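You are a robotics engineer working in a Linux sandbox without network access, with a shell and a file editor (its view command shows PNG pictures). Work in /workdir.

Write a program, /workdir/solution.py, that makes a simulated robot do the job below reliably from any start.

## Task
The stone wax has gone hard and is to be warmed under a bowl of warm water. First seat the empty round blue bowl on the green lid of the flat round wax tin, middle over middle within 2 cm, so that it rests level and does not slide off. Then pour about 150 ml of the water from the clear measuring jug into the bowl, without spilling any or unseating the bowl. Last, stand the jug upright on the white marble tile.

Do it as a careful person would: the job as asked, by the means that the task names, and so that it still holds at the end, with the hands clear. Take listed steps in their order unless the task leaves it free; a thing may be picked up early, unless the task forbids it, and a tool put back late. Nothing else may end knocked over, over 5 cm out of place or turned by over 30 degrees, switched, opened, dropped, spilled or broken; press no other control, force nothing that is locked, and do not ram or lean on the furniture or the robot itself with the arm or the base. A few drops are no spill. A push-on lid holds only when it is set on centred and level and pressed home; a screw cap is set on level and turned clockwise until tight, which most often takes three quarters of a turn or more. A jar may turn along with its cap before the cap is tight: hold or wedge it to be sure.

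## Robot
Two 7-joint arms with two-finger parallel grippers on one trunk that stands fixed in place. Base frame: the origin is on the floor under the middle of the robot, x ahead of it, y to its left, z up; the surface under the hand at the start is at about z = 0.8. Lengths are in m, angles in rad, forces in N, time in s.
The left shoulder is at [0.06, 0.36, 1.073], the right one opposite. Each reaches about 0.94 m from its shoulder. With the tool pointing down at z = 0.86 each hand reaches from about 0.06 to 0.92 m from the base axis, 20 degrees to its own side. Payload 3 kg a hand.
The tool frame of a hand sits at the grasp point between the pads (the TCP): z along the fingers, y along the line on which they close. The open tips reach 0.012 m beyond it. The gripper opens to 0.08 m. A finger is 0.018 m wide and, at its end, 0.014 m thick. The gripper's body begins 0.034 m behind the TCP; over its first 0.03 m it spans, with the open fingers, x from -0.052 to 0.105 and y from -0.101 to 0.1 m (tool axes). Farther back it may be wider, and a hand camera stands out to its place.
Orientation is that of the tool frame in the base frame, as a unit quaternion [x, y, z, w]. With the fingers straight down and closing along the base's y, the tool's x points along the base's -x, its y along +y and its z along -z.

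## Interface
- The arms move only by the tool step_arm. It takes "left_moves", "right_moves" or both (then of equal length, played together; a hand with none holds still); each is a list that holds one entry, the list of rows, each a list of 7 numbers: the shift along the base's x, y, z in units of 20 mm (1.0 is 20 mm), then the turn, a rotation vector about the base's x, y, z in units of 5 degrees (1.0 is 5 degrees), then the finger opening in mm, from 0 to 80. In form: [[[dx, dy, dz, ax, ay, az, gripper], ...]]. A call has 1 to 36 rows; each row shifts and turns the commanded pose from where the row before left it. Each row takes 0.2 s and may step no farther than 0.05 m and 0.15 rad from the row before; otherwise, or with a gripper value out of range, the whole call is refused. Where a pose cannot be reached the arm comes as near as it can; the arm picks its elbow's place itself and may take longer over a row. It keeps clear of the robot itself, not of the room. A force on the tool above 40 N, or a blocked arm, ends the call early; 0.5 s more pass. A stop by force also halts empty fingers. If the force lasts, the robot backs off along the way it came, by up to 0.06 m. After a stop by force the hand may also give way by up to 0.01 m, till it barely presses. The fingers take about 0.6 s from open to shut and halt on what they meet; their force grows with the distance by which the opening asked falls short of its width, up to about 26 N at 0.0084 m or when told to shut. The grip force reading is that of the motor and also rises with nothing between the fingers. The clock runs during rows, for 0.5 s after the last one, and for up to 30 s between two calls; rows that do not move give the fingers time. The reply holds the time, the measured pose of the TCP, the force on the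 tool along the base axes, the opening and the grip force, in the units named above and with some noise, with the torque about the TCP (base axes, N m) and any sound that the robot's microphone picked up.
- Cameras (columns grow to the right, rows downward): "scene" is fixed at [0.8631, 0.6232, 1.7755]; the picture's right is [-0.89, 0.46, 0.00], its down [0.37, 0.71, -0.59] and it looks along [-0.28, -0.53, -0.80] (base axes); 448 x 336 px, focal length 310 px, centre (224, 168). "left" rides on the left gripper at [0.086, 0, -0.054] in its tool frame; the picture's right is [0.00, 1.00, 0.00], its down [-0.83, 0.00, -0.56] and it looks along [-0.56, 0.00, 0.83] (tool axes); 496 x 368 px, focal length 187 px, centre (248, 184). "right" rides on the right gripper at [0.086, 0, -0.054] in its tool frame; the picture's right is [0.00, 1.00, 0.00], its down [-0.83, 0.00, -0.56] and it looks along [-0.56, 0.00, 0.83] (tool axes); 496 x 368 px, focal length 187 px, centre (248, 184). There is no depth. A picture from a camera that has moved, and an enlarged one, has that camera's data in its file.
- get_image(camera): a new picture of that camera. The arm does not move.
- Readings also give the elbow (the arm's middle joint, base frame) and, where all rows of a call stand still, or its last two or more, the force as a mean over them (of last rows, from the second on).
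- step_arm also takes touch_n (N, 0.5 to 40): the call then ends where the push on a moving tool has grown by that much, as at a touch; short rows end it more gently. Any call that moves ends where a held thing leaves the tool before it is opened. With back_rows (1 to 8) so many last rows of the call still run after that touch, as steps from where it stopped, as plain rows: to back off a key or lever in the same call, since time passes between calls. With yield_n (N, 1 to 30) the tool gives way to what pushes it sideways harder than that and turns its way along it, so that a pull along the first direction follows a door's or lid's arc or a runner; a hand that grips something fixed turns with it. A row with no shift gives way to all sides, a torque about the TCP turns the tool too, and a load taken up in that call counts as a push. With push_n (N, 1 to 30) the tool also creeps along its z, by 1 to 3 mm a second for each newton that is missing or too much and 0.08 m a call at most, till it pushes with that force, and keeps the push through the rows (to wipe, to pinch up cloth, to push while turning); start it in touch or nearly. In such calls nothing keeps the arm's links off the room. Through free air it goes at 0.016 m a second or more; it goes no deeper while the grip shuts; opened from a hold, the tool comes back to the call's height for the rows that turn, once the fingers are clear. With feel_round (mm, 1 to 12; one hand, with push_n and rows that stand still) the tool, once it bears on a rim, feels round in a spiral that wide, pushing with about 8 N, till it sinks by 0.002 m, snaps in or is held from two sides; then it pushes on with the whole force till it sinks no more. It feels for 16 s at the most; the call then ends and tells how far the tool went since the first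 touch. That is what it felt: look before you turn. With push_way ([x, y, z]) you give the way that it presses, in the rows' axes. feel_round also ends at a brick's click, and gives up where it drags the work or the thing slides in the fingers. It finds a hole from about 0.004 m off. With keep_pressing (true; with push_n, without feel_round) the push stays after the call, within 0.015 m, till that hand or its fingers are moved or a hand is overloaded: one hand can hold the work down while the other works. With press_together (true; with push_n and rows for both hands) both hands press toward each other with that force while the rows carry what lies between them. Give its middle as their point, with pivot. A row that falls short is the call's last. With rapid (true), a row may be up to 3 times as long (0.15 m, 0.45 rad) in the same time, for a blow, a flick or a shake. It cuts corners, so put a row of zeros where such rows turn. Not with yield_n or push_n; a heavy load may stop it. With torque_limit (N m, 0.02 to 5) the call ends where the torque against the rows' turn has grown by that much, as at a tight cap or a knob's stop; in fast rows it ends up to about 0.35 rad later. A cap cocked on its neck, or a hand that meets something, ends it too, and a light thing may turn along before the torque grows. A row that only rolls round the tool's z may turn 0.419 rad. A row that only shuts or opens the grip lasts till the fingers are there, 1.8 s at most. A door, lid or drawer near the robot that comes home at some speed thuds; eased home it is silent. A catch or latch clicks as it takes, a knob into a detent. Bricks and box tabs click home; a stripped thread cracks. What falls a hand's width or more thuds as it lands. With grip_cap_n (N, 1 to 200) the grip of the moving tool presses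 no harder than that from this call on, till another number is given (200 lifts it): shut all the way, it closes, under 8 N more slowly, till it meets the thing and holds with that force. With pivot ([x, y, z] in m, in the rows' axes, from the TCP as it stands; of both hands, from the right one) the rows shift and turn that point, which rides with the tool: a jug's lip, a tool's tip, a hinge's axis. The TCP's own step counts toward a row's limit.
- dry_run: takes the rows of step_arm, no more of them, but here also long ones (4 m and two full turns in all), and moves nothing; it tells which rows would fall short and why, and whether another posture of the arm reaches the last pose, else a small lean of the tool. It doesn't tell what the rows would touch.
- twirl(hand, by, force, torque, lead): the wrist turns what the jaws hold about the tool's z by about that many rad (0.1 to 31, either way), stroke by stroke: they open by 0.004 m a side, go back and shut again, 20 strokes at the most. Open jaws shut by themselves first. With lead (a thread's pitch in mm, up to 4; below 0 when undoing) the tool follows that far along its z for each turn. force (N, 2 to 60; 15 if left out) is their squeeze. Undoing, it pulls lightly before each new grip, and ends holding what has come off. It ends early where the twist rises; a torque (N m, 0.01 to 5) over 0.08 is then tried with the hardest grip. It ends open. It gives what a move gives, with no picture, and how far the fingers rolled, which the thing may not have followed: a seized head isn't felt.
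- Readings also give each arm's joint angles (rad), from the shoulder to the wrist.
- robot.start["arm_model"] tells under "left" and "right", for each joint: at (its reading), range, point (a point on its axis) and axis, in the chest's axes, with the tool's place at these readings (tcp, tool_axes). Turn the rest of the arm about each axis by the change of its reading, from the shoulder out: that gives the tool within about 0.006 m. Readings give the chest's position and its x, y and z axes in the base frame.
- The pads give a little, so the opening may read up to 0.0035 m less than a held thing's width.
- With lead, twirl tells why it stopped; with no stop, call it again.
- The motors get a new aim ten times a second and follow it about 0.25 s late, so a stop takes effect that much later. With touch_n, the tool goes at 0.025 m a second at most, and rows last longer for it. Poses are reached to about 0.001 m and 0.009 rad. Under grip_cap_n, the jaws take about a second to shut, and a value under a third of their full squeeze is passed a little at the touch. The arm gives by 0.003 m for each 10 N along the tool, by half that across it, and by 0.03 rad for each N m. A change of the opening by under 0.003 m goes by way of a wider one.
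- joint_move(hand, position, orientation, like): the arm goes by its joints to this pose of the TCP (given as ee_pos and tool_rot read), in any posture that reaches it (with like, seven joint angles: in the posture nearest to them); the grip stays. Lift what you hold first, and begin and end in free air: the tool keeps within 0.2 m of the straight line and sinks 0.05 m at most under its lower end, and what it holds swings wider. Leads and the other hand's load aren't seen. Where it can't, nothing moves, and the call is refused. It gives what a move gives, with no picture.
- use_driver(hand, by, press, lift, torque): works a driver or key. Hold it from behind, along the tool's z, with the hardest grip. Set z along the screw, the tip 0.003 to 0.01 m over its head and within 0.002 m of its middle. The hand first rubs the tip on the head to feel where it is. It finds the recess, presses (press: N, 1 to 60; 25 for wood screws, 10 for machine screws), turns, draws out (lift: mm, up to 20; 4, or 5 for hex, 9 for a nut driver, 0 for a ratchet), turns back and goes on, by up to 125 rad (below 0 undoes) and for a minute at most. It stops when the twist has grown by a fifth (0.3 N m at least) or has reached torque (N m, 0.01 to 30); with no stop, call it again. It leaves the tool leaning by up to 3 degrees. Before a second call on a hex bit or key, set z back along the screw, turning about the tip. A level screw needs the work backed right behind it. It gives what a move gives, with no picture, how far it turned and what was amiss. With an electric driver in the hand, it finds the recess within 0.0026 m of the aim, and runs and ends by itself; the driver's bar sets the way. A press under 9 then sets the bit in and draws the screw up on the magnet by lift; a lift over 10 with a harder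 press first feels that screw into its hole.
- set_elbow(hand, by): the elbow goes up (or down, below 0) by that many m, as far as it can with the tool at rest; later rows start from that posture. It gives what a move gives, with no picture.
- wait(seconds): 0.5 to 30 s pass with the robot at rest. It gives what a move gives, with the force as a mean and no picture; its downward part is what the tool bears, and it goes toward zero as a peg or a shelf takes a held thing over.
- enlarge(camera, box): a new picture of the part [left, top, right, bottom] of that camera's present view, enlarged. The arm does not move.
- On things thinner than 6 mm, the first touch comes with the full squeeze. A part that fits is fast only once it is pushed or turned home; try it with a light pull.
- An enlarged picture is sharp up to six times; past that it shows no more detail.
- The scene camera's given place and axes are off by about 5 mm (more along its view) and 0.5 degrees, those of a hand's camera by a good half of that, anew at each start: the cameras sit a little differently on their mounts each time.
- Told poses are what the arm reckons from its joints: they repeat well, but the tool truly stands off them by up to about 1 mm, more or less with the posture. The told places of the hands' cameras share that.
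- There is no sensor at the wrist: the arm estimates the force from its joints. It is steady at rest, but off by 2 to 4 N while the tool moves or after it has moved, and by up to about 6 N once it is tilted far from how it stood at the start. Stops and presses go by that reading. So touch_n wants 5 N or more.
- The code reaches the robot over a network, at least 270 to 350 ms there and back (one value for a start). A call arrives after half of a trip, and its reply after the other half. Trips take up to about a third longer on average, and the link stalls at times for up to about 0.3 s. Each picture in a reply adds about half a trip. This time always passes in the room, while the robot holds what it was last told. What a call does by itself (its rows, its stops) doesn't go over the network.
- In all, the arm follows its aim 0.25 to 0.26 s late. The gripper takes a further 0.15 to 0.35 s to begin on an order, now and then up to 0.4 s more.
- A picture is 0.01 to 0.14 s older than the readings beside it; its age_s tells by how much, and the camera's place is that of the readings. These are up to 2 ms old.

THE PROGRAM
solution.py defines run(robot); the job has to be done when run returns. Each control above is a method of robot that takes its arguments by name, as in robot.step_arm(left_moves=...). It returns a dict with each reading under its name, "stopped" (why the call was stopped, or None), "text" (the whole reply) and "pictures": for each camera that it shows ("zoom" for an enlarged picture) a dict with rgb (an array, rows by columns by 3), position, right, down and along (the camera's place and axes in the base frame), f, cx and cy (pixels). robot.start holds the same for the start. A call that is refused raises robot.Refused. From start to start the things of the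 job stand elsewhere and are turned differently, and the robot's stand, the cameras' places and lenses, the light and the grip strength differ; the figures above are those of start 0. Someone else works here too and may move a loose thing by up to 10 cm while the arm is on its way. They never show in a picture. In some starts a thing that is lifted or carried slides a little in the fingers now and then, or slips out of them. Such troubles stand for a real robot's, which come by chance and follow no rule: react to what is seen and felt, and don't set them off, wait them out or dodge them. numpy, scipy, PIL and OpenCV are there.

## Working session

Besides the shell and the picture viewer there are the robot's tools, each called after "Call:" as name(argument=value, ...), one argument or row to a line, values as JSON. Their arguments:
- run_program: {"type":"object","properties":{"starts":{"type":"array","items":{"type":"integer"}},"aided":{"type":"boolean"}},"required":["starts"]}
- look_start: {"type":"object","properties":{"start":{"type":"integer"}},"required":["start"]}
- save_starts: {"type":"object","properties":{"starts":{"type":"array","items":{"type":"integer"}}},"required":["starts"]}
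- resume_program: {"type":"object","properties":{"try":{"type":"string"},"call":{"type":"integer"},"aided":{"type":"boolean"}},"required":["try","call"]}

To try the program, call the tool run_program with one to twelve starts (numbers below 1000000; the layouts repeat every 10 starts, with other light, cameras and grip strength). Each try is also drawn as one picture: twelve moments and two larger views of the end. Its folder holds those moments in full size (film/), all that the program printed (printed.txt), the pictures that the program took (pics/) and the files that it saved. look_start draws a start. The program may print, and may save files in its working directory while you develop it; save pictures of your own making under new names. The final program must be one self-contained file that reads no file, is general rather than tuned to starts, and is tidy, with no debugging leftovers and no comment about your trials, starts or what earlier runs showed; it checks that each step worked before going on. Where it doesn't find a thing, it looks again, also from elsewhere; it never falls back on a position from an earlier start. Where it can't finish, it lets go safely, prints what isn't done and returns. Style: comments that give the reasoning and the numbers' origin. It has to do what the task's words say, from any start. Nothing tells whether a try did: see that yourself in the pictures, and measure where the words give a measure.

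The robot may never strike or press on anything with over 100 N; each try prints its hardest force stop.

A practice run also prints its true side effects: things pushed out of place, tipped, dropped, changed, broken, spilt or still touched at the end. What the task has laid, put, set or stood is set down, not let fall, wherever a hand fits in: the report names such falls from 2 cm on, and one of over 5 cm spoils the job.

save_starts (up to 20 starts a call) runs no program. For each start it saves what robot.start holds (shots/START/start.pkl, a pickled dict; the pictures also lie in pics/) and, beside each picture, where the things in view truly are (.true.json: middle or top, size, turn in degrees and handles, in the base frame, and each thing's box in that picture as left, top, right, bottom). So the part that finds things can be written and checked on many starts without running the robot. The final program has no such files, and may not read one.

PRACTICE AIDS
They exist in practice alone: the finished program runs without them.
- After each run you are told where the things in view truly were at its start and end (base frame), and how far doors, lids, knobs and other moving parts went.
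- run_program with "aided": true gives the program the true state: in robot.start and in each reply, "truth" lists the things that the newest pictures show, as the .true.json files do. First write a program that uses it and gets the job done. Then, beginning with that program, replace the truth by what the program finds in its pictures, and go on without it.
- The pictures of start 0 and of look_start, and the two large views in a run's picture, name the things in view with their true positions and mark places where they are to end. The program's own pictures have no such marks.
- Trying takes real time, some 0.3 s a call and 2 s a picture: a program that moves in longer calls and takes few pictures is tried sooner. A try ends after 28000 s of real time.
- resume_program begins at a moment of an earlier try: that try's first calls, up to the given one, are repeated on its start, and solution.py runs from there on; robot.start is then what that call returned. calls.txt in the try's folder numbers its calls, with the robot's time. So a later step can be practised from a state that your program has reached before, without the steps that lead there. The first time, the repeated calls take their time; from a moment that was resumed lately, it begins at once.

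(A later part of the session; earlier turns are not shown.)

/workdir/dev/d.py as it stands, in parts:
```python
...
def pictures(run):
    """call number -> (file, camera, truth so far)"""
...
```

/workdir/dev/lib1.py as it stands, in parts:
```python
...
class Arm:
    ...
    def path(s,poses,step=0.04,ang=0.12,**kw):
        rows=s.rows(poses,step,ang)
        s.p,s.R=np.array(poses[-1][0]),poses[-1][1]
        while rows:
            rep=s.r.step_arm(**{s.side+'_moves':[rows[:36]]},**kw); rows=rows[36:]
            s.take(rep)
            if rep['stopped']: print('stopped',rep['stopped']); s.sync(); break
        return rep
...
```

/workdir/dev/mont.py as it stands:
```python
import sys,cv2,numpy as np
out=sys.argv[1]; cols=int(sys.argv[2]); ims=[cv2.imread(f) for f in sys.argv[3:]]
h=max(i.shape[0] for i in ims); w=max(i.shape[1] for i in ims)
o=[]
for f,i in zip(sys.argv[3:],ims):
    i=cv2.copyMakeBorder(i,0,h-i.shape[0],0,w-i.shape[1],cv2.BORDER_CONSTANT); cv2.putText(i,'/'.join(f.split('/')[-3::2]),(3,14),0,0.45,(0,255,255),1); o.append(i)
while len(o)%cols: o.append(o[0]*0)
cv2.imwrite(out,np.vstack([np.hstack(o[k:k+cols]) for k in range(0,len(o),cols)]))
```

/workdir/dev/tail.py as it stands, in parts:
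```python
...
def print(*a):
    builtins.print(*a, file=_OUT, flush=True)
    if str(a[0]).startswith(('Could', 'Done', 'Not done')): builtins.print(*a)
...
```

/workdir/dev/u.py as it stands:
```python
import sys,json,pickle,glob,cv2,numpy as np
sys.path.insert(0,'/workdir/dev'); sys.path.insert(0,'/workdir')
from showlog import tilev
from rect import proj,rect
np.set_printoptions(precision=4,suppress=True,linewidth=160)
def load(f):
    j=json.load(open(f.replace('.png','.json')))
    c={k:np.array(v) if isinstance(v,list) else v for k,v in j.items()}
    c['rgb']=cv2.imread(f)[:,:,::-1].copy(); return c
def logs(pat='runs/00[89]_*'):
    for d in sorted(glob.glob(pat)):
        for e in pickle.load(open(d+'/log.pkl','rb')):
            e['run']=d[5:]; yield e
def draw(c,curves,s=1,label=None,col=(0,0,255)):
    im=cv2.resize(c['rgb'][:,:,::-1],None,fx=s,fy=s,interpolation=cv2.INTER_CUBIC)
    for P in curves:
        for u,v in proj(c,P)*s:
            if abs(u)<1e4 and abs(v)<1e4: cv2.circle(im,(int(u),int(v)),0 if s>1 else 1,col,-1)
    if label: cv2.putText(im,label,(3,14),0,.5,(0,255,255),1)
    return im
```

```bash
cd /workdir; python - <<'E'
import sys,os; sys.path.insert(0,'dev')
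from d import *
P=pictures('runs/028_start53')
for n in (73,76,77): print(n,P[n][2]['measuring jug']['centre'],P[n][2]['measuring jug']['tilt'],P[n][2]['measuring jug']['foot_top_z'])
fs=[P[n][0] for n in (72,76)]
print(sorted(os.listdir('runs/022_start92/pics'))[55:75])
os.system('python dev/mont.py /tmp/a.png 2 '+' '.join(fs))
E
for f in $(grep -lE "lost its load|slid|does not hang" runs/0{18,19,2?}_*/out.txt); do awk -v f=$f '/> pinch/{t0=$2; np++} /^ +#/{last=$2; pos=$0} /lost its load|slid|does not hang/{sub(/F.*/,"",pos); print substr(f,6,11), "pinch no", np, t0, last, $0}' $f; done | cut -c1-150; grep -n "in use\|slip" runs/022_start94/printed.txt | head -3
```

```text
73 [0.666, -0.376, 0.873] 0 [0.8, 0.945]
76 [0.761, -0.292, 0.874] 2 [0.799, 0.95]
77 [0.761, -0.291, 0.874] 2 [0.799, 0.95]
['063_zoom.png', '071_zoom.json', '071_zoom.png', '078_zoom.json', '078_zoom.png', '085_right.json', '085_right.png', '091_right.json', '091_right.png', '092_right.json', '092_right.png']
018_start71 pinch no 1 t15.2 t29.3 Could not seat the bowl: the left hand lost its load.
021_start49 pinch no 1 t32.5 t47.6 Could not seat the bowl: the left hand lost its load.
022_start94 pinch no 1 t23.3 t39.1 Could not seat the bowl: the bowl has slid to the finger tips.
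023_start24 pinch no 1 t15.7 t31.2 Could not seat the bowl: the bowl has slid to the finger tips.
023_start24 pinch no 1 t15.7 t47.6     raise Setback("the bowl has slid to the finger tips")
023_start24 pinch no 1 t15.7 t47.6 <run_path>.Setback: the bowl has slid to the finger tips
028_start53 pinch no 3 t109.5 t122.9 Could not pour the water: the jug has slid too far to pour safely.
```

View /tmp/a.png

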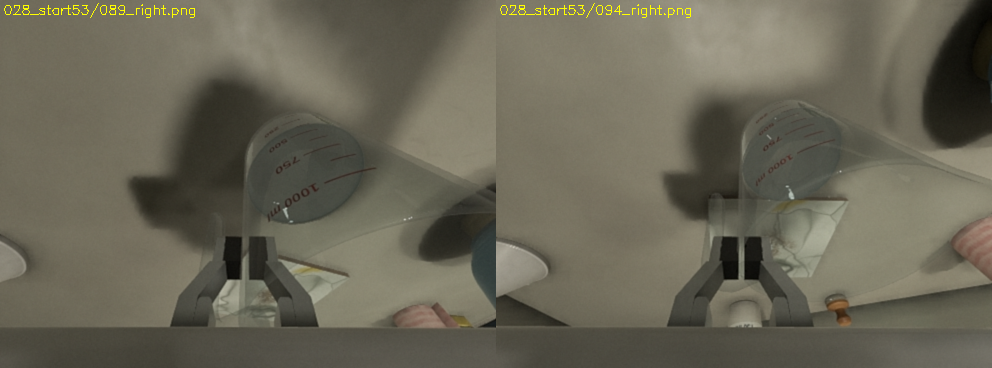

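```bash
cd /workdir; ls; ls dev; wc -l dev/core.py; sed -n 1,330p dev/core.py
```

```text
dev
pics
runs
shots
solution.py
start0
base2.py
brief.py
build.py
cal.pkl
collect.py
core.py
core_022.py
core_v0.py
d.py
drop.py
dump.py
ed.py
lib0.py
lib1.py
m.png
mont.py
near.py
nopour.py
offc.py
ov0.png
ov1.png
ov2.png
ov3.png
ov4.png
overview.py
reach.py
rect.py
see0.py
settle.py
showlog.py
sum.py
t1.py
t2.py
t3.py
t4.py
t5.py
t6.py
t7.py
t8.py
t9.py
tags.py
tail.py
total.py
u.py
vol.py
1035 dev/core.py
"""Seat the bowl on the wax tin, pour 150 ml into it and stand the jug on the tile.

Each thing is found by laying its outline over the edges in the hand cameras' pictures.
One hand works while the other one watches. The left hand moves the bowl, the right one
the jug; both hold by pinching the wall at the rim.

A pose is [x, y, z, yaw, lean about x, lean about y]: first the yaw, then the lean. The
yaw is never wrapped, so it also tells how far a wrist is wound. A thing's origin is the
middle of its foot. A hand's is the TCP, with z pointing up the wrist and the camera at -x.
Sizes of things were measured in enlarged pictures; all lengths are in m. A match is the
share of an outline that lies on edges: 0.5 to 0.9 for a thing in plain view, and up to
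about 0.3 by chance. The least matches asked for lie between, lower where a part is hidden.
"""
import cv2
import numpy as np
from scipy.spatial.transform import Rotation

DEG = np.pi / 180
UP = np.array([0.0, 0.0, 1.0])

TABLE = 0.8
WANTED_ML = 150
BOWL_RADIUS, BOWL_HEIGHT = 0.095, 0.081
TIN_HEIGHT = 0.032
TILE_HALF, TILE_HEIGHT = 0.1, 0.009
JUG_HEIGHT, JUG_FLOOR = 0.145, 0.003
JUG_LIP = np.array([0.071, 0.0, JUG_HEIGHT])  # the spout points along the jug's x
CAMERA = np.array([-0.086, 0.0, 0.054])  # its place on the hand


class Setback(Exception):
    """A step did not work out; it may be tried again from a safe state."""


# ---------------------------------------------------------------- geometry

def heading(angle):
    return np.array([np.cos(angle), np.sin(angle), 0.0])


def bearing(vector):
    return np.arctan2(vector[..., 1], vector[..., 0])


def wrapped(angle):
    return (angle + np.pi) % (2 * np.pi) - np.pi


def apart(a, b):
    """Distance on the level."""
    return np.linalg.norm(a[..., :2] - b[..., :2], axis=-1)


def pose_at(position, yaw=0.0, lean=0.0, towards=0.0):
    """A pose whose top leans by `lean` towards the bearing `towards`."""
    return np.r_[position[:3], yaw, -lean * np.sin(towards), lean * np.cos(towards)]


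def axes_of(poses):
    flat = poses.reshape(-1, 6)
    zero = np.zeros(len(flat))
    turn = (Rotation.from_rotvec(np.c_[flat[:, 4:], zero])
            * Rotation.from_rotvec(np.c_[zero, zero, flat[:, 3]]))
    return turn.as_matrix().reshape(poses.shape[:-1] + (3, 3))


def pose_from(position, axes, near):
    """The pose with these axes whose yaw is nearest to `near`."""
    pose = pose_at(position, 0.0, np.arccos(min(axes[2, 2], 1.0)), bearing(axes[:, 2]))
    pose[3] = near + wrapped(bearing(axes_of(pose).T @ axes[:, 0]) - near)
    return pose


def placed(poses, points):
    return points @ np.swapaxes(axes_of(poses), -1, -2) + poses[..., None, :3]


def chained(a, b):
    return pose_from(placed(a, b[:3])[0], axes_of(a) @ axes_of(b), a[3] + b[3])


def inverse(pose):
    back = axes_of(pose).T
    return pose_from(-back @ pose[:3], back, -pose[3])


def raised(pose, height):
    return pose + np.r_[UP * height, 0, 0, 0]


def drawn_back(pose, distance):
    """The pose moved along its own z."""
    return chained(pose, pose_at(UP * distance))


def arc(radius, height, half=np.pi, pieces=48):
    angle = np.linspace(-half, half, pieces + 1)
    return np.c_[radius * np.cos(angle), radius * np.sin(angle), np.full(pieces + 1, height)]


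def polyline(corners, piece):
    corners = np.array(corners)
    sides = [np.linspace(a, b, int(np.ceil(np.linalg.norm(b - a) / piece)), endpoint=False)
             for a, b in zip(corners, corners[1:])]
    return np.vstack(sides + [corners[-1:]])


def square(half, height):
    corners = [(1, 1), (-1, 1), (-1, -1), (1, -1), (1, 1)]
    return polyline([(x * half, y * half, height) for x, y in corners], 0.02)


def disc(radius, height):
    return np.vstack([arc(radius * part, height, pieces=12) for part in (0.4, 0.7, 1.0)])


def strokes(*lines):
    """An outline: the middles of the lines' pieces, and a point just ahead of each."""
    a = np.vstack([line[:-1] for line in lines])
    b = np.vstack([line[1:] for line in lines])
    return np.array([0.5 * a + 0.5 * b, 0.4 * a + 0.6 * b])


# ---------------------------------------------------------------- the things

def jug_bore(height):
    """The jug's inner radius, which widens from 48.5 mm at the foot to 57.5 mm at the rim."""
    return 0.0485 + 0.062 * height


def jug_holds(tilt):
    """The ml that stay in the jug at this tilt: thin slices, cut off level with the spout."""
    step = 0.0005
    height = np.arange(JUG_FLOOR, JUG_HEIGHT, step)
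    radius = jug_bore(height)
    # The water leaves halfway out along the narrow spout, 0.065 from the axis.
    cut = np.clip((0.065 - (JUG_HEIGHT - height) / np.tan(tilt)) / radius, -1, 1)
    return 1e6 * step * np.sum(radius**2 * (np.arccos(cut) - cut * np.sqrt(1 - cut**2)))


def tilt_that_leaves(ml):
    tilts = np.arange(85, 5, -1) * DEG
    return np.interp(ml, [jug_holds(tilt) for tilt in tilts], tilts)


def jug_outline():
    """The rim, which swells into the spout, and the top bar of the handle."""
    angle = np.linspace(-np.pi, np.pi, 73)
    radius = 0.0592 + 0.012 * np.exp(-(angle / 0.29)**2)
    half = [(-0.062, 0.011, 0.137), (-0.094, 0.011, 0.137), (-0.096, 0.008, 0.135)]
    handle = polyline(half + [(x, -y, z) for x, y, z in half[::-1]], 0.003)
    return strokes(arc(radius, JUG_HEIGHT, pieces=72), handle)


def finger_outline():
    """Edges of the wide open fingers on the side that faces the camera, as (y, z)."""
    edges = [[(0.040, -0.0085), (0.055, -0.0085), (0.055, 0.006)],
             [(0.050, -0.0075), (0.050, 0.006)],
             [(0.0565, 0.0075), (0.0675, 0.023), (0.0675, 0.033)],
             [(0.0492, 0.0072), (0.0397, 0.0163), (0.046, 0.0285)]]
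    return strokes(*[polyline([(-0.008, side * y, z) for y, z in edge], 0.002)
                     for edge in edges for side in (1, -1)])


class Thing:
    """An outline, and a test of the colours inside and outside it.

    Colours are logarithms of (R, G, B), so that their differences outlast a change of
    light. Each limit lies about midway between the thing and its nearest look-alike.
    """

    def __init__(self, name, outline, inside, outside, colours_fit, least_match):
        self.name, self.outline, self.least_match = name, outline, least_match
        self.inside, self.outside, self.colours_fit = inside, outside, colours_fit

    def facing(self, poses, picture):
        """A round thing has no yaw of its own: its x is turned to the camera."""
        poses = poses.copy()
        if self is not TILE:
            poses[..., 3] = bearing(picture.eye - poses[..., :3])
        return poses


def blueness(colour):
    return colour[2] - colour[0]


def is_blue(inside, outside):
    return blueness(inside) > 0.3 > blueness(outside)  # the bowl's floor has blue round it too


def is_dark_green(inside, outside):
    red, green, blue = inside - outside
    return red < -0.3 and green - red > 0.04 and green - blue > 0.02


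def is_water(inside, outside):
    red, green, blue = inside - outside
    return (-0.5 < green < 0.22 and 0.025 < blue - red < 0.25 and green - red > 0.012
            and blueness(inside) < 0.3)


def is_white(inside, outside):
    return abs(blueness(inside) + 0.05) < 0.25 and (inside - outside).mean() > -0.35


def water_at(level):
    """The jug is all but invisible from afar; the edge of its water is not."""
    return Thing("jug", strokes(arc(jug_bore(level), level)), disc(0.04, level),
                 arc(0.075, level), is_water, 0.4)


# The tin's foot and its lid's skirt show only on the side towards the camera.
TIN_FRONT = [arc(0.042, 0.001, 1.3, 14), arc(0.045, 0.0205, 1.3, 14)]
TIN = Thing("tin", strokes(*TIN_FRONT, arc(0.0455, TIN_HEIGHT), arc(0.0385, 0.033)),
            disc(0.033, TIN_HEIGHT), arc(0.07, 0.02), is_dark_green, 0.45)
COVERED_TIN = strokes(*TIN_FRONT)
BOWL = Thing("bowl", strokes(arc(BOWL_RADIUS, BOWL_HEIGHT, pieces=72)),
             disc(0.075, BOWL_HEIGHT), arc(0.12, BOWL_HEIGHT), is_blue, 0.4)
TILE = Thing("tile", strokes(square(TILE_HALF, TILE_HEIGHT)), disc(0.09, TILE_HEIGHT),
             square(0.12, 0.0), is_white, 0.45)
BOWL_RIM = strokes(arc(BOWL_RADIUS, 0.0, pieces=72))  # about its own middle
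JUG_OUTLINE = jug_outline()


# ---------------------------------------------------------------- seeing

def blurred(image, sigma):
    return cv2.GaussianBlur(image, (0, 0), sigma)


class Picture:
    def __init__(self, shot, mount_error):
        self.axes = np.array([shot["right"], shot["down"], shot["along"]])
        self.eye = np.array(shot["position"]) + mount_error @ self.axes
        self.focal = shot["f"]
        self.centre = np.array([shot["cx"], shot["cy"]]) - 0.5  # pixels count from their middle
        self.colours = np.log(shot["rgb"].astype(np.float32) + 12)  # 12 quiets the dark grain
        self.size = np.array(self.colours.shape[1::-1])
        # The direction of each edge as a doubled angle, of length 1 once it stands out of
        # the grain: glass then counts as much as paint. Soft shadows are filtered out.
        dy, dx = np.gradient(blurred(self.colours, 0.8) - blurred(self.colours, 3), axis=(0, 1))
        xx, yy, xy = (blurred((a * b).sum(2), 1) for a, b in ((dx, dx), (dy, dy), (dx, dy)))
        strength = xx + yy + 1.5 * np.median(xx + yy) + 1e-9
        edges = np.dstack([yy - xx, -2 * xy]) / strength[..., None]
        # A skirt round each edge leads a search to it from some pixels away.
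        self.edges = (edges + blurred(edges, 1.5)) / 2

    def pixels(self, points):
        ray = (points - self.eye) @ self.axes.T
        pixels = self.centre + self.focal * ray[..., :2] / np.maximum(ray[..., 2:], 1e-3)
        return pixels.astype(np.float32)

    def shows(self, points):
        pixels = self.pixels(points)
        return ((pixels >= 0) & (pixels <= self.size - 1)).all(-1)

    def colours_at(self, points):
        return cv2.remap(self.colours, self.pixels(points)[None], None, cv2.INTER_LINEAR,
                         borderMode=cv2.BORDER_REPLICATE)[0]

    def match(self, poses, outline):
        """For each pose, about the share of the outline that runs along edges."""
        at, ahead = (self.pixels(placed(poses, points)) for points in outline)
        x, y = np.moveaxis(ahead - at, -1, 0)
        edge = cv2.remap(self.edges, at, None, cv2.INTER_LINEAR)
        along = edge[..., 0] * (x * x - y * y) + edge[..., 1] * 2 * x * y
        return (along / (x * x + y * y + 1e-12)).mean(-1)

    def colours_fit(self, thing, pose):
        return thing.colours_fit(*(np.median(self.colours_at(placed(pose, points)), axis=0)
                                   for points in (thing.inside, thing.outside)))


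def fitted(pictures, outline, pose, spread, rounds=20):
    """The best pose within about `spread` of the given one, and its match.

    Differential evolution: it follows the slanting ridges on which distance trades
    against height and lean, and hidden parts of the outline do not lead it astray.
    """
    chance = np.random.default_rng(0)
    trials = pose + chance.uniform(-1, 1, (100 * rounds, 6)) * spread
    for _ in range(rounds):
        marks = np.mean([picture.match(trials, outline) for picture in pictures], axis=0)
        best = trials[np.argsort(marks)[-50:]]
        a, b, c = best[chance.integers(len(best), size=(3, 300))]
        children = a + chance.uniform(0.1, 0.8, (len(a), 1)) * (b - c)
        trials = np.vstack([best, np.clip(children, pose - spread, pose + spread)])
    return best[-1], marks.max()


def slack(level, height=0.0, yaw=0.0, lean=0.0):
    return np.array([level, level, height, yaw, lean, lean])


def search(picture, thing, around, span):
    """Each (pose, match) within `span` of `around` at which the thing may be standing."""
    step = 3.5 * np.linalg.norm(around[:3] - picture.eye) / picture.focal  # 3.5 px
    offsets = np.arange(-span, span + step, step)
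    floors = [TABLE, TABLE + TIN_HEIGHT] if thing is BOWL else [TABLE]
    turn = min(1.5 * step / TILE_HALF, 7.5 * DEG)  # its corners move about as far as a step
    yaws = np.arange(0, np.pi / 2, turn) if thing is TILE else [0.0]
    poses = np.array(np.meshgrid(around[0] + offsets, around[1] + offsets, floors,
                                 yaws, 0, 0)).reshape(6, -1).T
    poses = thing.facing(poses[picture.shows(poses[:, :3])], picture)
    if not len(poses):
        return []
    batches = np.array_split(poses, len(poses) // 4000 + 1)
    marks = np.concatenate([picture.match(batch, thing.outline) for batch in batches])
    spread = slack(step, yaw=turn if thing is TILE else 0.0)
    found = []
    for _ in range(12):  # the best dozen of the grid leave room for the look-alikes
        peak = poses[marks.argmax()]
        marks[apart(poses, peak) < 3 * step] = -1
        pose, match = fitted([picture], thing.outline, peak, spread, rounds=4)
        if picture.colours_fit(thing, pose):
            found.append((pose, match))
    return found


def read_jug(picture, rough):
    """The standing jug's pose and its water's level from a near view, or None if unclear."""
    rim = strokes(arc(0.0592, JUG_HEIGHT, pieces=72))
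    pose, _ = fitted([picture], rim, rough, slack(0.014, 0.006))
    turns = np.tile(pose, (180, 1))
    turns[:, 3] = np.arange(-180, 180, 2) * DEG
    marks = picture.match(turns, JUG_OUTLINE)
    pose = turns[marks.argmax()]
    # Spout and handle are a third of the outline; they must win clearly over chance edges.
    lead = marks.max() - marks[abs(wrapped(turns[:, 3] - pose[3])) > 20 * DEG].max()
```

```bash
cd /workdir; sed -n 330,700p dev/core.py
```

```text
    lead = marks.max() - marks[abs(wrapped(turns[:, 3] - pose[3])) > 20 * DEG].max()
    pose, match = fitted([picture], JUG_OUTLINE, pose, slack(0.003, 0.003, 4 * DEG))
    if match < 0.25 or lead < 0.05:
        return None
    pose[2] = rough[2]
    levels = np.arange(0.008, 0.12, 0.001)
    marks = [picture.match(pose[None], water_at(level).outline)[0] for level in levels]
    return pose, levels[np.argmax(marks)]


def read_pool(picture, bowl):
    """The ml in the bowl, from the ring that still water draws on its far wall, or None."""
    bowl, _ = fitted([picture], BOWL.outline, bowl, slack(0.008, 0.008))
    bowl[3] = bearing(bowl[:3] - picture.eye)
    # The inner wall from the floor's edge up, as (height, radius, ml that fill it so far).
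    heights, radii, ml = np.transpose([(0.0087, 0.055, 0), (0.0205, 0.0697, 153),
                                       (0.036, 0.08, 430)])
    levels = np.arange(0.008, 0.036, 0.0002)
    marks = np.array([picture.match(bowl[None], strokes(arc(radius, level, 85 * DEG)))[0]
                      for level, radius in zip(levels, np.interp(levels, heights, radii))])
    # The smooth wall has no chance edges, so a ring in deep shadow may count with little. The
    # floor's edge still shows through the water: rings get a bonus of 0.15 for each cm higher.
    rings = marks > 0.2
    best = np.argmax(marks + 15 * levels * rings)
    return np.interp(levels[best], heights, ml) if rings.any() else None


class Camera:
    def __init__(self, robot, name):
        self.robot, self.name = robot, name
        self.mount_error = np.zeros(3)
        self.whole = None  # its last picture, for as long as it has not moved

    def picture(self):
        shot = self.robot.get_image(camera=self.name)["pictures"][self.name]
        self.whole = Picture(shot, self.mount_error)
        return self.whole

    def close_up(self, middle, radius):
        """An enlargement that shows this much round `middle`."""
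        whole = self.whole or self.picture()
        half = whole.focal * radius / max((middle[:3] - whole.eye) @ whole.axes[2], radius)
        half = np.minimum(half * whole.size / whole.size[1], whole.size / 2)
        centre = np.clip(whole.pixels(middle[:3]), half, whole.size - half)
        box = [int(value) for value in np.r_[centre - half, centre + half]]
        shot = self.robot.enlarge(camera=self.name, box=box)["pictures"]["zoom"]
        return Picture(shot, self.mount_error)


# ---------------------------------------------------------------- moving

# The longest row (m, rad) of an empty hand, of a loaded one, and when feeling for a touch.
FREE, LADEN, FEELING = (0.04, 0.13), (0.016, 0.07), (0.004, 0.02)
PINCH_OPENING = 30  # mm: 13 mm of play on each side of a wall
HOVER = 0.07  # from a pinch back to where the finger tips are 3 cm clear of the rim
FREE_AIR = TABLE + JUG_HEIGHT + 0.07  # the jug is the tallest thing where the hands go
HANDS_APART = 0.32  # a hand with its camera, or a leaning wrist, takes up to 0.15 round the TCP


class Hand(Camera):
    def __init__(self, robot, side):
        super().__init__(robot, side)
        self.reading = robot.start
        model = robot.start["arm_model"][side]
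        self.shoulder = np.add(robot.start["chest position"], model["point"][0])
        # The middle of the last joint's range; the right arm is the left one's mirror image.
        self.easy_yaw = np.sign(self.shoulder[1]) * np.mean(model["range"][6])
        self.opening = 80
        self.pose = self.measured(0.0)
        self.home = pose_at([0.45, 0.5 * np.sign(self.shoulder[1]), 1.15])  # out of the way
        self.other = None
        self.way_back = []  # the poses that lead to where the load can be set down
        self.mount_error = self.calibrate(robot.start["pictures"][side])

    def calibrate(self, shot):
        """How far the camera sits off its told place, judged by where it sees the fingers.

        The mounts are off by some 3 mm, more along the view; the search allows four times that.
        """
        picture = Picture(shot, np.zeros(3))
        seen, match = fitted([picture], finger_outline(), self.pose, slack(0.013, 0.013), 30)
        return picture.axes @ (self.pose - seen)[:3] if match > 0.4 else np.zeros(3)

    def measured(self, near):
        tool = Rotation.from_quat(self.reading[self.name + "_tool_rot"]).as_matrix()
        return pose_from(np.array(self.reading[self.name + "_ee_pos"]), tool * [-1, 1, -1], near)

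    def holds(self):
        """The walls are 3 to 4 mm thick; empty fingers shut to nothing."""
        return self.opening == 0 and self.reading[self.name + "_width"] > 0.0012

    def wound(self, pose):
        """The same pose, with the yaw that is nearest to the middle of the wrist's range."""
        middle = bearing(pose[:3] - self.shoulder) + self.easy_yaw
        return np.r_[pose[:3], middle + wrapped(pose[3] - middle), pose[4:]]

    def rows(self, poses):
        rows = []
        for a, b in zip([self.pose, *poses], poses):
            turn = Rotation.from_matrix(axes_of(b) @ axes_of(a).T).as_rotvec()
            rows.append(np.r_[(b - a)[:3] / 0.02, turn / (5 * DEG), self.opening].tolist())
        return {self.name + "_moves": [rows]}

    def paced(self, way, pace, ramp):
        """For each call its poses along the way, which gather and lose speed over `ramp` rows."""
        way = np.array([self.pose, *way])
        legs = np.diff(way, axis=0)
        effort = np.maximum(np.linalg.norm(legs[:, :3], axis=1) / pace[0],
                            (abs(legs[:, 3]) + np.linalg.norm(legs[:, 4:], axis=1)) / pace[1])
        marks = np.r_[0, np.cumsum(effort + 1e-9)]
        calls = int(marks[-1] // (36 - ramp)) + 1  # a call takes 36 rows
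        count = np.arange(1, int(marks[-1] / calls) + ramp + 1)
        speed = np.minimum(np.minimum(count, count[::-1]), ramp)
        stops = (np.arange(calls)[:, None] + np.cumsum(speed) / speed.sum()) * marks[-1] / calls
        return np.stack([np.interp(stops, marks, column) for column in way.T], axis=-1)

    def reaches(self, *way):
        """Ask the robot; the way is cut into long rows that pass through each of its poses."""
        poses = [pose for a, b in zip([self.pose, *way], way)
                 for pose in np.linspace(a, b, int(abs(b[3] - a[3])) + 2)[1:]]
        return "every row is in reach" in self.robot.dry_run(**self.rows(poses))["text"]

    def go(self, way, pace, **options):
        """Follow the way; False if the robot stopped or fell short of its end."""
        self.whole = None
        for poses in self.paced(way, pace, 1 if pace is FEELING else 3):
            self.reading = self.robot.step_arm(**self.rows(poses), **options)
            self.pose = poses[-1]
            measured = self.measured(self.pose[3])
            miss = measured - self.pose
            # Twice what the arm gives under its load and lags behind at the end of a call.
            if self.reading["stopped"] or np.linalg.norm(miss[:3]) > 0.006 or abs(miss[3]) > 0.06:
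                self.pose = self.wound(measured)  # the next rows count from here
                return False
        return True

    def move(self, *way, pace=None):
        laden = self.holds()
        arrived = self.go(way, pace or (LADEN if laden else FREE))
        if laden and not self.holds():
            raise Setback(f"the {self.name} hand lost its load")
        if not arrived:
            raise Setback(f"the {self.name} hand did not arrive: "
                          + (self.reading["stopped"] or "out of reach"))

    def feel(self, goal, force):
        """Creep to the goal or up to something firm; returns how far short of it the hand is.

        The force reading wanders while the arm moves, so a stop counts only if the hand
        gets no farther at the next push.
        """
        for _ in range(5):
            before = self.pose
            self.go([goal], FEELING, touch_n=force)
            short = np.linalg.norm((goal - self.pose)[:3])
            if min(short, np.linalg.norm((before - self.pose)[:3])) < 0.003:
                break
        return short

    def by_free_air(self, goal):
        goal = self.wound(goal)
        return [*(raised(pose, max(FREE_AIR - pose[2], 0)) for pose in (self.pose, goal)), goal]

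    def travel(self, goal):
        """Take the empty hand there; the other one makes way unless it is at work."""
        if not self.other.holds() and apart(self.other.pose, goal) < HANDS_APART:
            self.other.move(*self.other.by_free_air(self.other.home))
        if abs(self.wound(goal) - self.pose).max() > 0.005:
            self.move(*self.by_free_air(goal))

    def view(self, target, azimuth, elevation, distance, lean=0.0):
        """Bring the camera to look along `azimuth` and down on the target, as near as it gets."""
        pose = pose_at(np.zeros(3), azimuth, -lean, azimuth)
        away = UP * np.sin(elevation) - heading(azimuth) * np.cos(elevation)
        pose[:3] = target[:3] + distance * away - axes_of(pose) @ CAMERA
        easy = np.r_[self.shoulder[0] + 0.5, self.shoulder[1], pose[2:]]  # at half of its reach
        for pose in np.linspace(pose, easy, 12):
            if self.reaches(self.wound(pose)):
                break
        self.travel(pose)

    def jaws(self, opening):
        self.opening = opening
        self.reading = self.robot.step_arm(**self.rows([self.pose] * 2))

    def pinch(self, grip, lift):
        """From above the rim, go down astride the wall, shut on it and note the way back."""
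        self.way_back = []
        self.move(drawn_back(grip, HOVER - 0.015))
        if self.feel(grip, 8) > 0.003:  # 8 N: twice the drift of the force reading
            raise Setback(f"the {self.name} fingers met something on the way down")
        self.jaws(0)
        if not self.holds() or self.reading[self.name + "_width"] > 0.008:  # two walls thick
            self.release()
            raise Setback(f"the {self.name} fingers did not close on the wall")
        self.way_back = [raised(self.pose, lift)]

    def release(self):
        self.jaws(PINCH_OPENING)
        self.go([drawn_back(self.pose, HOVER)], LADEN)

    def let_go(self):
        """From any state: set down what is held, open and go home."""
        if self.holds() and self.way_back:
            self.go(self.way_back, LADEN)
        if self.holds():
            self.feel(raised(self.pose, -0.1), 5)
        if self.opening == 0:
            self.release()
        self.go(self.by_free_air(self.home), FREE)


# ---------------------------------------------------------------- the job

# Loads are carried just over the tin and the tile, so that what slips out lands on its foot.
BOWL_LIFT, JUG_LIFT = 0.05, 0.03
# Places of the left hand that overlook its half of the table; the right one's mirror them.
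VIEWPOINTS = [(0.56, 0.28, 1.22), (0.48, 0.4, 1.15), (0.66, 0.2, 1.15), (0.5, 0.15, 1.3)]
# Middle to middle, the bowl's rim and the tip of the jug's handle meet at 0.095 + 0.096.
HANDLE_ROOM = 0.19


def pinch_on(azimuth, radius, height, flare, quarter):
    """A hand's pose on a thing: astride its wall and in line with the wall's flare."""
    return pose_at(radius * heading(azimuth) + height * UP, azimuth + quarter * np.pi / 2,
                   flare, azimuth)


def bowl_pinch(azimuth):
    # 27 mm deep, so that the palm, 34 mm behind the TCP, just clears the rim.
    return pinch_on(azimuth, 0.0865, BOWL_HEIGHT - 0.027, 14 * DEG, 1)


def jug_pinches(*from_handle):
    # As deep as the palm allows, with the hand turned either way.
    return [pinch_on(np.pi + angle * DEG, 0.0565, JUG_HEIGHT - 0.03, 3.3 * DEG, quarter)
            for angle in from_handle for quarter in (1, -1)]


# A finger fits 29 deg from the handle. There the tipped jug twists the pads least.
POURING_PINCHES = jug_pinches(-29, 29)
CARRYING_PINCHES = jug_pinches(-29, 29, -80, 80, -130, 130)


def pouring(bowl, tilt):
    """The jug's pose at this tilt, on the way from upright beside the bowl to pouring.

    The lip comes in from outside the rim to 35 mm short of the middle, and sinks so that
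    the jug's wall stays 2 cm off the rim. Meanwhile the spout swings from the left
    towards the robot, which keeps the wrist within the arm's reach.
    """
    tilts = np.array([0, 45, 70]) * DEG
    azimuth = np.interp(tilt, tilts, [105, 140, 140]) * DEG
    short = np.interp(tilt, tilts, [0.108, 0.038, 0.032])
    height = BOWL_HEIGHT + np.interp(tilt, tilts, [0.083, 0.062, 0.036])
    lip = pose_at(bowl[:3] - short * heading(azimuth) + height * UP, azimuth, tilt, azimuth)
    return chained(lip, pose_at(-JUG_LIP))


def beside(bowl):
    """Where the carried jug makes ready to pour: far enough for its handle to swing round."""
    jug = chained(pouring(bowl, 0.0), pose_at([-0.06, 0.0, 0.0]))
    return raised(jug, TABLE + JUG_LIFT - jug[2])


class Job:
    def __init__(self, robot):
        self.robot = robot
        self.left, self.right = Hand(robot, "left"), Hand(robot, "right")
        self.left.other, self.right.other = self.right, self.left
        self.scene = Camera(robot, "scene")
        self.known = {}  # where each thing was last seen, by name
        self.level = 0.04  # of the water in the jug; a guess that is near enough to find it
        self.at_first, self.poured = None, 0.0  # ml in the jug before pouring; in the bowl
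        self.jug_grip = None  # the right hand's pose on the jug
        self.to_do = [self.find_the_things, self.seat_the_bowl, self.pour_the_water,
                      self.stand_the_jug, self.check_the_bowl]

    def let_go(self):
        for hand in sorted((self.left, self.right), key=Hand.holds):  # an empty one makes way first
            hand.let_go()

    # ---- finding

    def note(self, thing, candidates):
        """Take the best candidate for the thing's pose, if it is good enough; else None."""
        pose, match = max(candidates, key=lambda candidate: candidate[1], default=(None, 0.0))
        if match < thing.least_match:
            return None
        self.known[thing.name] = pose
        return pose

    def glance(self, camera, thing):
        """Look for the thing without moving, well past the 10 cm that it may have been pushed."""
        picture, last = camera.picture(), self.known[thing.name]
        # Where it was last seen its outline is proof enough, whatever shadows do to its colours.
        stayed = fitted([picture], thing.outline, thing.facing(last, picture), slack(0.012), 6)
        return self.note(thing, [stayed, *search(picture, thing, last, 0.14)])

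    def survey(self, hand, *things):
        """Look over the table from one place after another until all these things are seen."""
        side = np.sign(hand.shoulder[1])
        for x, y, z in VIEWPOINTS:
            hand.travel(pose_at([x, side * y, z]))
            picture, ahead = hand.picture(), np.array([x + 0.15, side * y, TABLE])
            things = [thing for thing in things
                      if self.note(thing, search(picture, thing, ahead, 0.5)) is None]
            if not things:
                return
        raise Setback("cannot find the " + " and the ".join(thing.name for thing in things))

    def look_down(self, hand, name, turn=0, distance=0.27):
        """View a thing from above, along the arm or turned from that by some degrees.

        At 72 deg it shows clear of the fingers, which stay 15 cm over the jug.
        """
        pose = self.known[name]
        hand.view(raised(pose, 0.1), bearing(pose[:3] - hand.shoulder) + turn * DEG,
                  72 * DEG, distance, -5 * DEG)

    def find(self, hand, thing):
        """Look from where the empty hand is, then from three sides, then over the table."""
        for turn in (None, 0, 60, -60):
            if turn is not None:
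                self.look_down(hand, thing.name, turn)
            if self.glance(hand, thing) is not None:
                break
        else:
            self.survey(hand, thing)
        return self.known[thing.name]

    def find_the_things(self):
        self.survey(self.right, TIN, TILE, water_at(self.level))
        self.survey(self.left, BOWL)

    # ---- the bowl

    def measure_bowl(self):
        """The free bowl's whole pose: it may stand on the table, on the tin or half on it."""
        hand = self.left
        for turn in (0, 60, -60):
            rough = drawn_back(self.find(hand, BOWL), BOWL_HEIGHT)
            rim, match = fitted([hand.close_up(rough, 0.125)], BOWL_RIM, rough,
                                slack(0.035, 0.04, lean=20 * DEG), 30)
            bowl = drawn_back(rim, -BOWL_HEIGHT)
            if match > 0.55 and bowl[2] > TABLE - 0.012:
                # The fit is good to 4 deg and 5 mm; half on the tin the bowl leans by 20 deg.
                if np.hypot(*bowl[4:]) < 6 * DEG:
                    floor = TABLE + TIN_HEIGHT * (bowl[2] > TABLE + TIN_HEIGHT / 2)
                    bowl = pose_at([*rim[:2], floor])
                self.known["bowl"] = bowl
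                return bowl
            self.look_down(hand, "bowl", turn)
        raise Setback("the bowl's rim cannot be made out")

    def watch_tin(self):
        """From low down, the right hand still sees the tin's front when the bowl is on it.

        The bowl overhangs it by 5 cm; leaning back keeps the wrist from the other hand.
        """
        self.right.view(raised(self.known["tin"], 0.02), 20 * DEG, 29 * DEG, 0.38, 30 * DEG)

    def measure_tin(self):
        rough = self.glance(self.right, TIN)
        if rough is not None:
            close_up = self.right.close_up(raised(rough, 0.015), 0.06)
            self.known["tin"], match = fitted([close_up], TIN.outline, rough, slack(0.012))
            if match > TIN.least_match:
                return self.known["tin"]
        raise Setback("the tin cannot be seen")
```

```bash
cd /workdir; sed -n 700,1100p dev/core.py
```

```text
    def tin_stays(self):
        """Whether the tin is still where it was measured, now that the bowl hides its lid."""
        tin = self.known["tin"]
        close_up = self.right.close_up(raised(tin, 0.015), 0.07)
        pose, match = fitted([close_up], COVERED_TIN, tin, slack(0.03))
        return match > 0.3 and apart(pose, tin) < 0.007  # in the shadow the fit is good to 4 mm

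    def bowl_grip(self):
        """The pinch on the bowl's side nearest the shoulder, and the hand's pose for it."""
        bowl = self.known["bowl"]
        pinch = bowl_pinch(bearing(self.left.shoulder - bowl[:3]) - bowl[3])
        grip = self.left.wound(chained(bowl, pinch))
        # On a tipped bowl the hand follows only as far as leaves its body 2 cm over the table.
        grip[4:] *= min(26 * DEG / np.hypot(*grip[4:]), 1)
        return pinch, grip

    def take_bowl(self):
        """Hover over the rim until a new look finds it under the hand; then pinch and lift."""
        hand = self.left
        hand.opening = PINCH_OPENING
        for _ in range(4):
            hand.travel(drawn_back(self.bowl_grip()[1], HOVER + 0.015))
            self.measure_bowl()
            pinch, grip = self.bowl_grip()
            if np.linalg.norm((drawn_back(grip, HOVER + 0.015) - hand.pose)[:3]) < 0.015:
                hand.pinch(grip, BOWL_LIFT)
                hand.move(*hand.way_back)
                return pinch
        raise Setback("the bowl is not under the hand")

    def held_bowl(self, pinch):
        """The hand's true pose on the bowl, which sags, twists and may have slid.

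        The holding hand sees its rim from near, the watching hand sees it whole.
        """
        hand = self.left
        expected = drawn_back(chained(hand.pose, inverse(pinch)), BOWL_HEIGHT)
        pictures = [hand.picture(), self.right.close_up(expected, 0.12)]
        # It can only slide down, and by no more than the 39 mm up to the finger tips.
        rim, match = fitted(pictures, BOWL_RIM, raised(expected, -0.012),
                            slack(0.025, 0.03, lean=0.15), 30)
        if match < 0.35:
            raise Setback("the bowl does not hang as it was taken")
        return chained(inverse(drawn_back(rim, -BOWL_HEIGHT)), hand.pose)

    def seat_the_bowl(self):
        hand = self.left
        if apart(self.find(hand, BOWL), self.known["tin"]) > 0.15:  # nearer, it hides the tin
            self.find(self.right, TIN)
        if apart(self.known["jug"], self.known["tin"]) < HANDLE_ROOM:
            self.make_room()
        self.watch_tin()
        pinch = self.take_bowl()

        def over_tin(aside, height):
            # The hand comes from the left and ends there, out of the other one's sight line.
            side = 110 * DEG
            foot = self.known["tin"][:3] + aside * heading(side) + height * UP
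            return hand.wound(chained(pose_at(foot, side - bearing(pinch)), pinch))

        for _ in range(4):
            hand.move(over_tin(0.15, BOWL_LIFT))  # the two radii and 1 cm: the lid shows whole
            self.watch_tin()
            expected = self.known["tin"]
            if apart(self.measure_tin(), expected) > 0.02:
                continue
            pinch = self.held_bowl(pinch)
            if pinch[2] > BOWL_HEIGHT - 0.008:
                raise Setback("the bowl has slid to the finger tips")
            hand.move(over_tin(0.13, BOWL_LIFT), over_tin(0.0, BOWL_LIFT))
            pinch = self.held_bowl(pinch)
            hand.move(over_tin(0.0, TIN_HEIGHT + 0.012))
            # 3 mm past the lid cover the error of the fit; the pinch gives that much.
            landed = hand.feel(over_tin(0.0, TIN_HEIGHT - 0.003), 5) < 0.008
            if landed and self.tin_stays():
                break
            hand.move(over_tin(0.0, BOWL_LIFT))
        else:
            raise Setback("the tin is not under the bowl")
        self.known["bowl"] = raised(pose_at(self.known["tin"]), TIN_HEIGHT)
        hand.release()
        if not self.tin_stays():
            raise Setback("the tin has not stayed under the bowl")
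        self.check_the_bowl()

    def check_the_bowl(self):
        """It must be level, up on the lid and centred: 14 mm leave 6 of the 2 cm for errors.

        If a second look from above agrees that it is not, it is to be seated anew.
        """
        for second_look in (False, True):
            if second_look:
                self.look_down(self.left, "bowl")
            bowl = self.measure_bowl()
            if (not bowl[4:].any() and bowl[2] > TABLE + TIN_HEIGHT / 2
                    and apart(bowl, self.known["tin"]) < 0.014):
                return
        if self.seat_the_bowl not in self.to_do:
            self.to_do.insert(0, self.seat_the_bowl)
        raise Setback("the bowl does not sit level on the middle of the lid")

    # ---- the jug

    def off_tile_middle(self, pose):
        """How far from the tile's middle, measured square to its nearer edge."""
        return abs(placed(inverse(self.known["tile"]), pose[:3])[0, :2]).max()

    def measure_jug(self):
        """Look into the jug from above, from other sides if its handle does not show."""
        hand = self.right
        for turn, distance in ((0, 0.27), (50, 0.24), (-50, 0.24), (0, 0.21), (100, 0.24)):
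            jug = self.known["jug"]
            self.look_down(hand, "jug", turn, distance)
            rough = self.glance(hand, water_at(self.level))
            if rough is None:
                self.survey(hand, water_at(self.level))
            elif apart(rough, jug) < 0.05:  # else it is too far aside for this view
                rough[2] = TABLE + TILE_HEIGHT * (self.off_tile_middle(rough) < TILE_HALF)
                seen = read_jug(hand.close_up(raised(rough, 0.1), 0.115), rough)
                if seen is not None:
                    self.known["jug"], self.level = seen
                    return seen[0]
        raise Setback("the jug cannot be seen standing upright")

    def holding(self, jugs, pinch):
        """The hand's poses for these poses of the jug."""
        return [self.right.wound(chained(jug, pinch)) for jug in jugs]

    def take_jug(self, pinches, route):
        """Shut on the jug in the first of these ways with which it can follow the route.

        Returns False if there is none.
        """
        hand = self.right
        hand.opening = PINCH_OPENING
        for _ in range(3):
            jug = self.measure_jug()
            for pinch in pinches:
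                # The outer finger stands 0.031 beyond the wall; 15 mm more keep it off the bowl.
                finger = placed(jug, 0.0875 * heading(bearing(pinch)))[0]
                way = self.holding([raised(jug, HOVER), jug, *route], pinch)
                if apart(finger, self.known["bowl"]) > BOWL_RADIUS + 0.015 and hand.reaches(*way):
                    break
            else:
                return False
            hand.travel(drawn_back(way[1], HOVER))
            still = self.glance(hand, water_at(self.level))
            if still is not None and apart(still, jug) < 0.012:  # within the fingers' play
                self.known["jug"], self.jug_grip = jug, pinch
                hand.pinch(way[1], JUG_LIFT)
                return True
        raise Setback("the jug is not under the hand")

    def held_jug(self):
        return chained(self.right.pose, inverse(self.jug_grip))

    def level_in_hand(self):
        """The water's height over where the pinch puts the jug's foot; good to 1 mm from here."""
        jug = self.held_jug()
        middle = raised(pose_at(jug), self.level)
        ring = strokes(arc(jug_bore(self.level), 0.0, pieces=72))
        for _ in range(3):
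            close_up = self.right.close_up(middle, 0.075)
            pose, match = fitted([close_up], ring, middle, slack(0.012, 0.018), 30)
            if match > 0.5:
                return pose[2] - jug[2]
            self.robot.wait(seconds=2)  # water that still sloshes has no round edge
        raise Setback("the jug is not in the hand as it should be")

    def carry_jug(self, goal):
        """Lift the jug and take it there, first away from the bowl if the handle might hit it."""
        hand, jug, bowl = self.right, self.held_jug(), self.known["bowl"]
        hand.move(raised(hand.pose, max(TABLE + JUG_LIFT - jug[2], 0)))
        outwards = max(HANDLE_ROOM + 0.04 - apart(jug, bowl), 0) * heading(bearing(jug - bowl))
        clear = hand.pose + np.r_[outwards, 0, 0, 0]
        hand.way_back = [clear, hand.pose, *hand.way_back]
        hand.move(clear, *self.holding([goal], self.jug_grip))

    def set_jug_down(self, floor):
        """Lower the jug until it is borne; if it has slid, it lands that much earlier."""
        hand, jug = self.right, self.held_jug()
        if hand.feel(raised(hand.pose, floor - jug[2] - 0.015), 5) < 0.003:
            raise Setback("nothing bears the jug")
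        self.known["jug"] = pose_at([*jug[:2], floor], jug[3])
        hand.release()

    def make_room(self):
        """Stand the jug well away from the tin, turned as it will be for pouring."""
        jug, tin = self.known["jug"], self.known["tin"]
        # It never goes towards the robot, where the table ends. Its foot, of radius 0.051,
        # must miss the tile.
        shifts = [(x, y) for x in (0.0, 0.04, 0.08) for y in np.arange(0.0, -0.25, -0.04)]
        places = [pose_at([jug[0] + x, jug[1] + y, TABLE + JUG_LIFT], beside(tin)[3])
                  for x, y in sorted(shifts, key=np.linalg.norm)]
        places = [place for place in places if apart(place, tin) > HANDLE_ROOM + 0.07
                  and self.off_tile_middle(place) > TILE_HALF + 0.065]
        if not (places and self.take_jug(CARRYING_PINCHES, places[:1])):
            raise Setback("the jug cannot be moved to a free place")
        self.carry_jug(places[0])
        self.set_jug_down(TABLE)

    # ---- pouring

    def watch_bowl(self):
        """From here the pool's far edge shows, and the left hand is well clear of the jug."""
        self.left.opening = 80
        self.left.view(raised(self.known["bowl"], 0.02), -70 * DEG, 46 * DEG, 0.48, 10 * DEG)

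    def fetch_jug(self):
        """Take the jug so that it can be tipped, and bring it beside the bowl."""
        bowl = self.known["bowl"]
        route = [beside(bowl), *[pouring(bowl, tilt * DEG) for tilt in (0, 15, 30, 45, 60, 72)]]
        if not self.take_jug(POURING_PINCHES, route):
            self.make_room()
            if not self.take_jug(POURING_PINCHES, route):
                raise Setback("no grip for pouring is within reach")
        self.level = self.level_in_hand()
        self.carry_jug(beside(bowl))
        slide = self.level - self.level_in_hand()
        if slide > 0.012:  # as much again would leave the pads at the very rim
            raise Setback("the jug has slid too far to pour safely")
        self.jug_grip = drawn_back(self.jug_grip, slide)

    def tip_jug(self, tilt, pace=LADEN):
        """Go from the present tilt to this one, on the way that keeps the jug off the rim."""
        start = np.hypot(*self.held_jug()[4:])
        tilts = np.linspace(start, tilt, int(abs(tilt - start) / (5 * DEG)) + 2)
        jugs = [pouring(self.known["bowl"], between) for between in tilts]
        self.right.move(*self.holding(jugs, self.jug_grip), pace=pace)

    def pool(self):
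        bowl = self.known["bowl"]
        return read_pool(self.left.close_up(raised(bowl, 0.055), 0.1), bowl)

    def pour_portions(self):
        """Tip the jug as far as leaves the right amount in it, then look and top up.

        A degree of tilt is worth some 20 ml, and the jug sags in the pinch by about that. So
        the first portion stays 35 ml short; a rest under 12 ml is not worth another one.
        """
        area = 1e6 * np.pi * jug_bore(self.level / 2)**2  # ml for each m of level
        in_jug = area * (self.level - JUG_FLOOR)
        self.at_first = self.at_first or in_jug
        self.poured = self.at_first - in_jug
        pause = tilt_that_leaves(in_jug) - 10 * DEG  # nothing runs here, even with a slosh
        while WANTED_ML - self.poured > 12:
            portion = min(WANTED_ML - self.poured, WANTED_ML - 35)
            in_jug -= portion
            if in_jug < 0:
                raise Setback("the jug holds too little water")
            self.tip_jug(pause)
            self.tip_jug(tilt_that_leaves(in_jug), FEELING)
            self.robot.wait(seconds=2)  # till the stream has died away
            self.tip_jug(pause)
            self.robot.wait(seconds=0.5)  # till the pool lies still
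            seen = self.pool()
            if seen is None or abs(seen - self.poured - portion) > 70:  # twice that margin
                raise Setback("the bowl does not show the water that was poured")
            self.level -= (seen - self.poured) / area
            self.poured = seen

    def pour_the_water(self):
        self.watch_bowl()
        self.fetch_jug()
        self.check_the_bowl()
        self.watch_bowl()
        try:
            self.pour_portions()
        finally:  # no shorter way back is clear of the rim
            self.tip_jug(0.0)
            self.right.move(*self.holding([beside(self.known["bowl"])], self.jug_grip))
        self.check_the_bowl()

    # ---- the tile

    def place_on_tile(self):
        """The jug's pose, as near the tile's middle as the arm reaches and the bowl allows."""
        hand, tile = self.right, self.known["tile"]
        home = bearing(hand.shoulder - tile[:3])
        # The jug's foot stays wholly on the tile up to 0.049 off the middle, and stands firm
        # up to 0.075. With the pinch on its near side the arm reaches farthest: pointing down
        # at this height, to 0.82 from the shoulder.
        grid = np.arange(-0.075, 0.076, 0.0125)
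        for offset in sorted(((x, y, TILE_HEIGHT) for x in grid for y in grid), key=np.linalg.norm):
            jug = pose_at(placed(tile, np.array(offset))[0], home - bearing(self.jug_grip))
            way = self.holding([raised(jug, HOVER), jug], self.jug_grip)
            if (apart(jug, self.known["bowl"]) > HANDLE_ROOM
                    and apart(way[0], hand.shoulder) < 0.82 and hand.reaches(*way)):
                return jug
        raise Setback("the tile is out of reach")

    def jug_is_on_tile(self):
        """Seen with an empty hand. The water's edge is a level ring only in an upright jug."""
        jug = self.find(self.right, water_at(self.level))
        self.find(self.right, TILE)
        return self.off_tile_middle(jug) < TILE_HALF - 0.015  # or it would tip off the edge

    def stand_the_jug(self):
        hand = self.right
        if not hand.holds():
            if self.jug_is_on_tile():
                return
            if not self.take_jug(CARRYING_PINCHES, []):
                raise Setback("no grip on the jug is within reach")
        for _ in range(3):
            tile = self.known["tile"]
            self.carry_jug(raised(self.place_on_tile(), JUG_LIFT - TILE_HEIGHT))
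            if all(self.glance(camera, TILE) is None for camera in (hand, self.left, self.scene)):
                raise Setback("the tile cannot be seen under the jug")
            if apart(self.known["tile"], tile) < 0.02:
                break
        else:
            raise Setback("the tile is not under the jug")
        self.set_jug_down(TABLE + TILE_HEIGHT)
        if not self.jug_is_on_tile():
            raise Setback("the jug does not stand on the tile")


def run(robot):
    job = Job(robot)
    setbacks = 0
    while job.to_do and setbacks < 8:  # about two more attempts for each step
        step = job.to_do[0]
        try:
            step()
            job.to_do.remove(step)
        except (Setback, robot.Refused) as trouble:
            setbacks += 1
            print(f"Could not {step.__name__.replace('_', ' ')}: {trouble}.")
            job.let_go()
    job.let_go()
    if job.to_do:
        print("Not done: " + ", ".join(step.__name__.replace("_", " ") for step in job.to_do) + ".")
    else:
        print(f"Done: the bowl is on the tin with about {job.poured:.0f} ml, the jug on the tile.")
```

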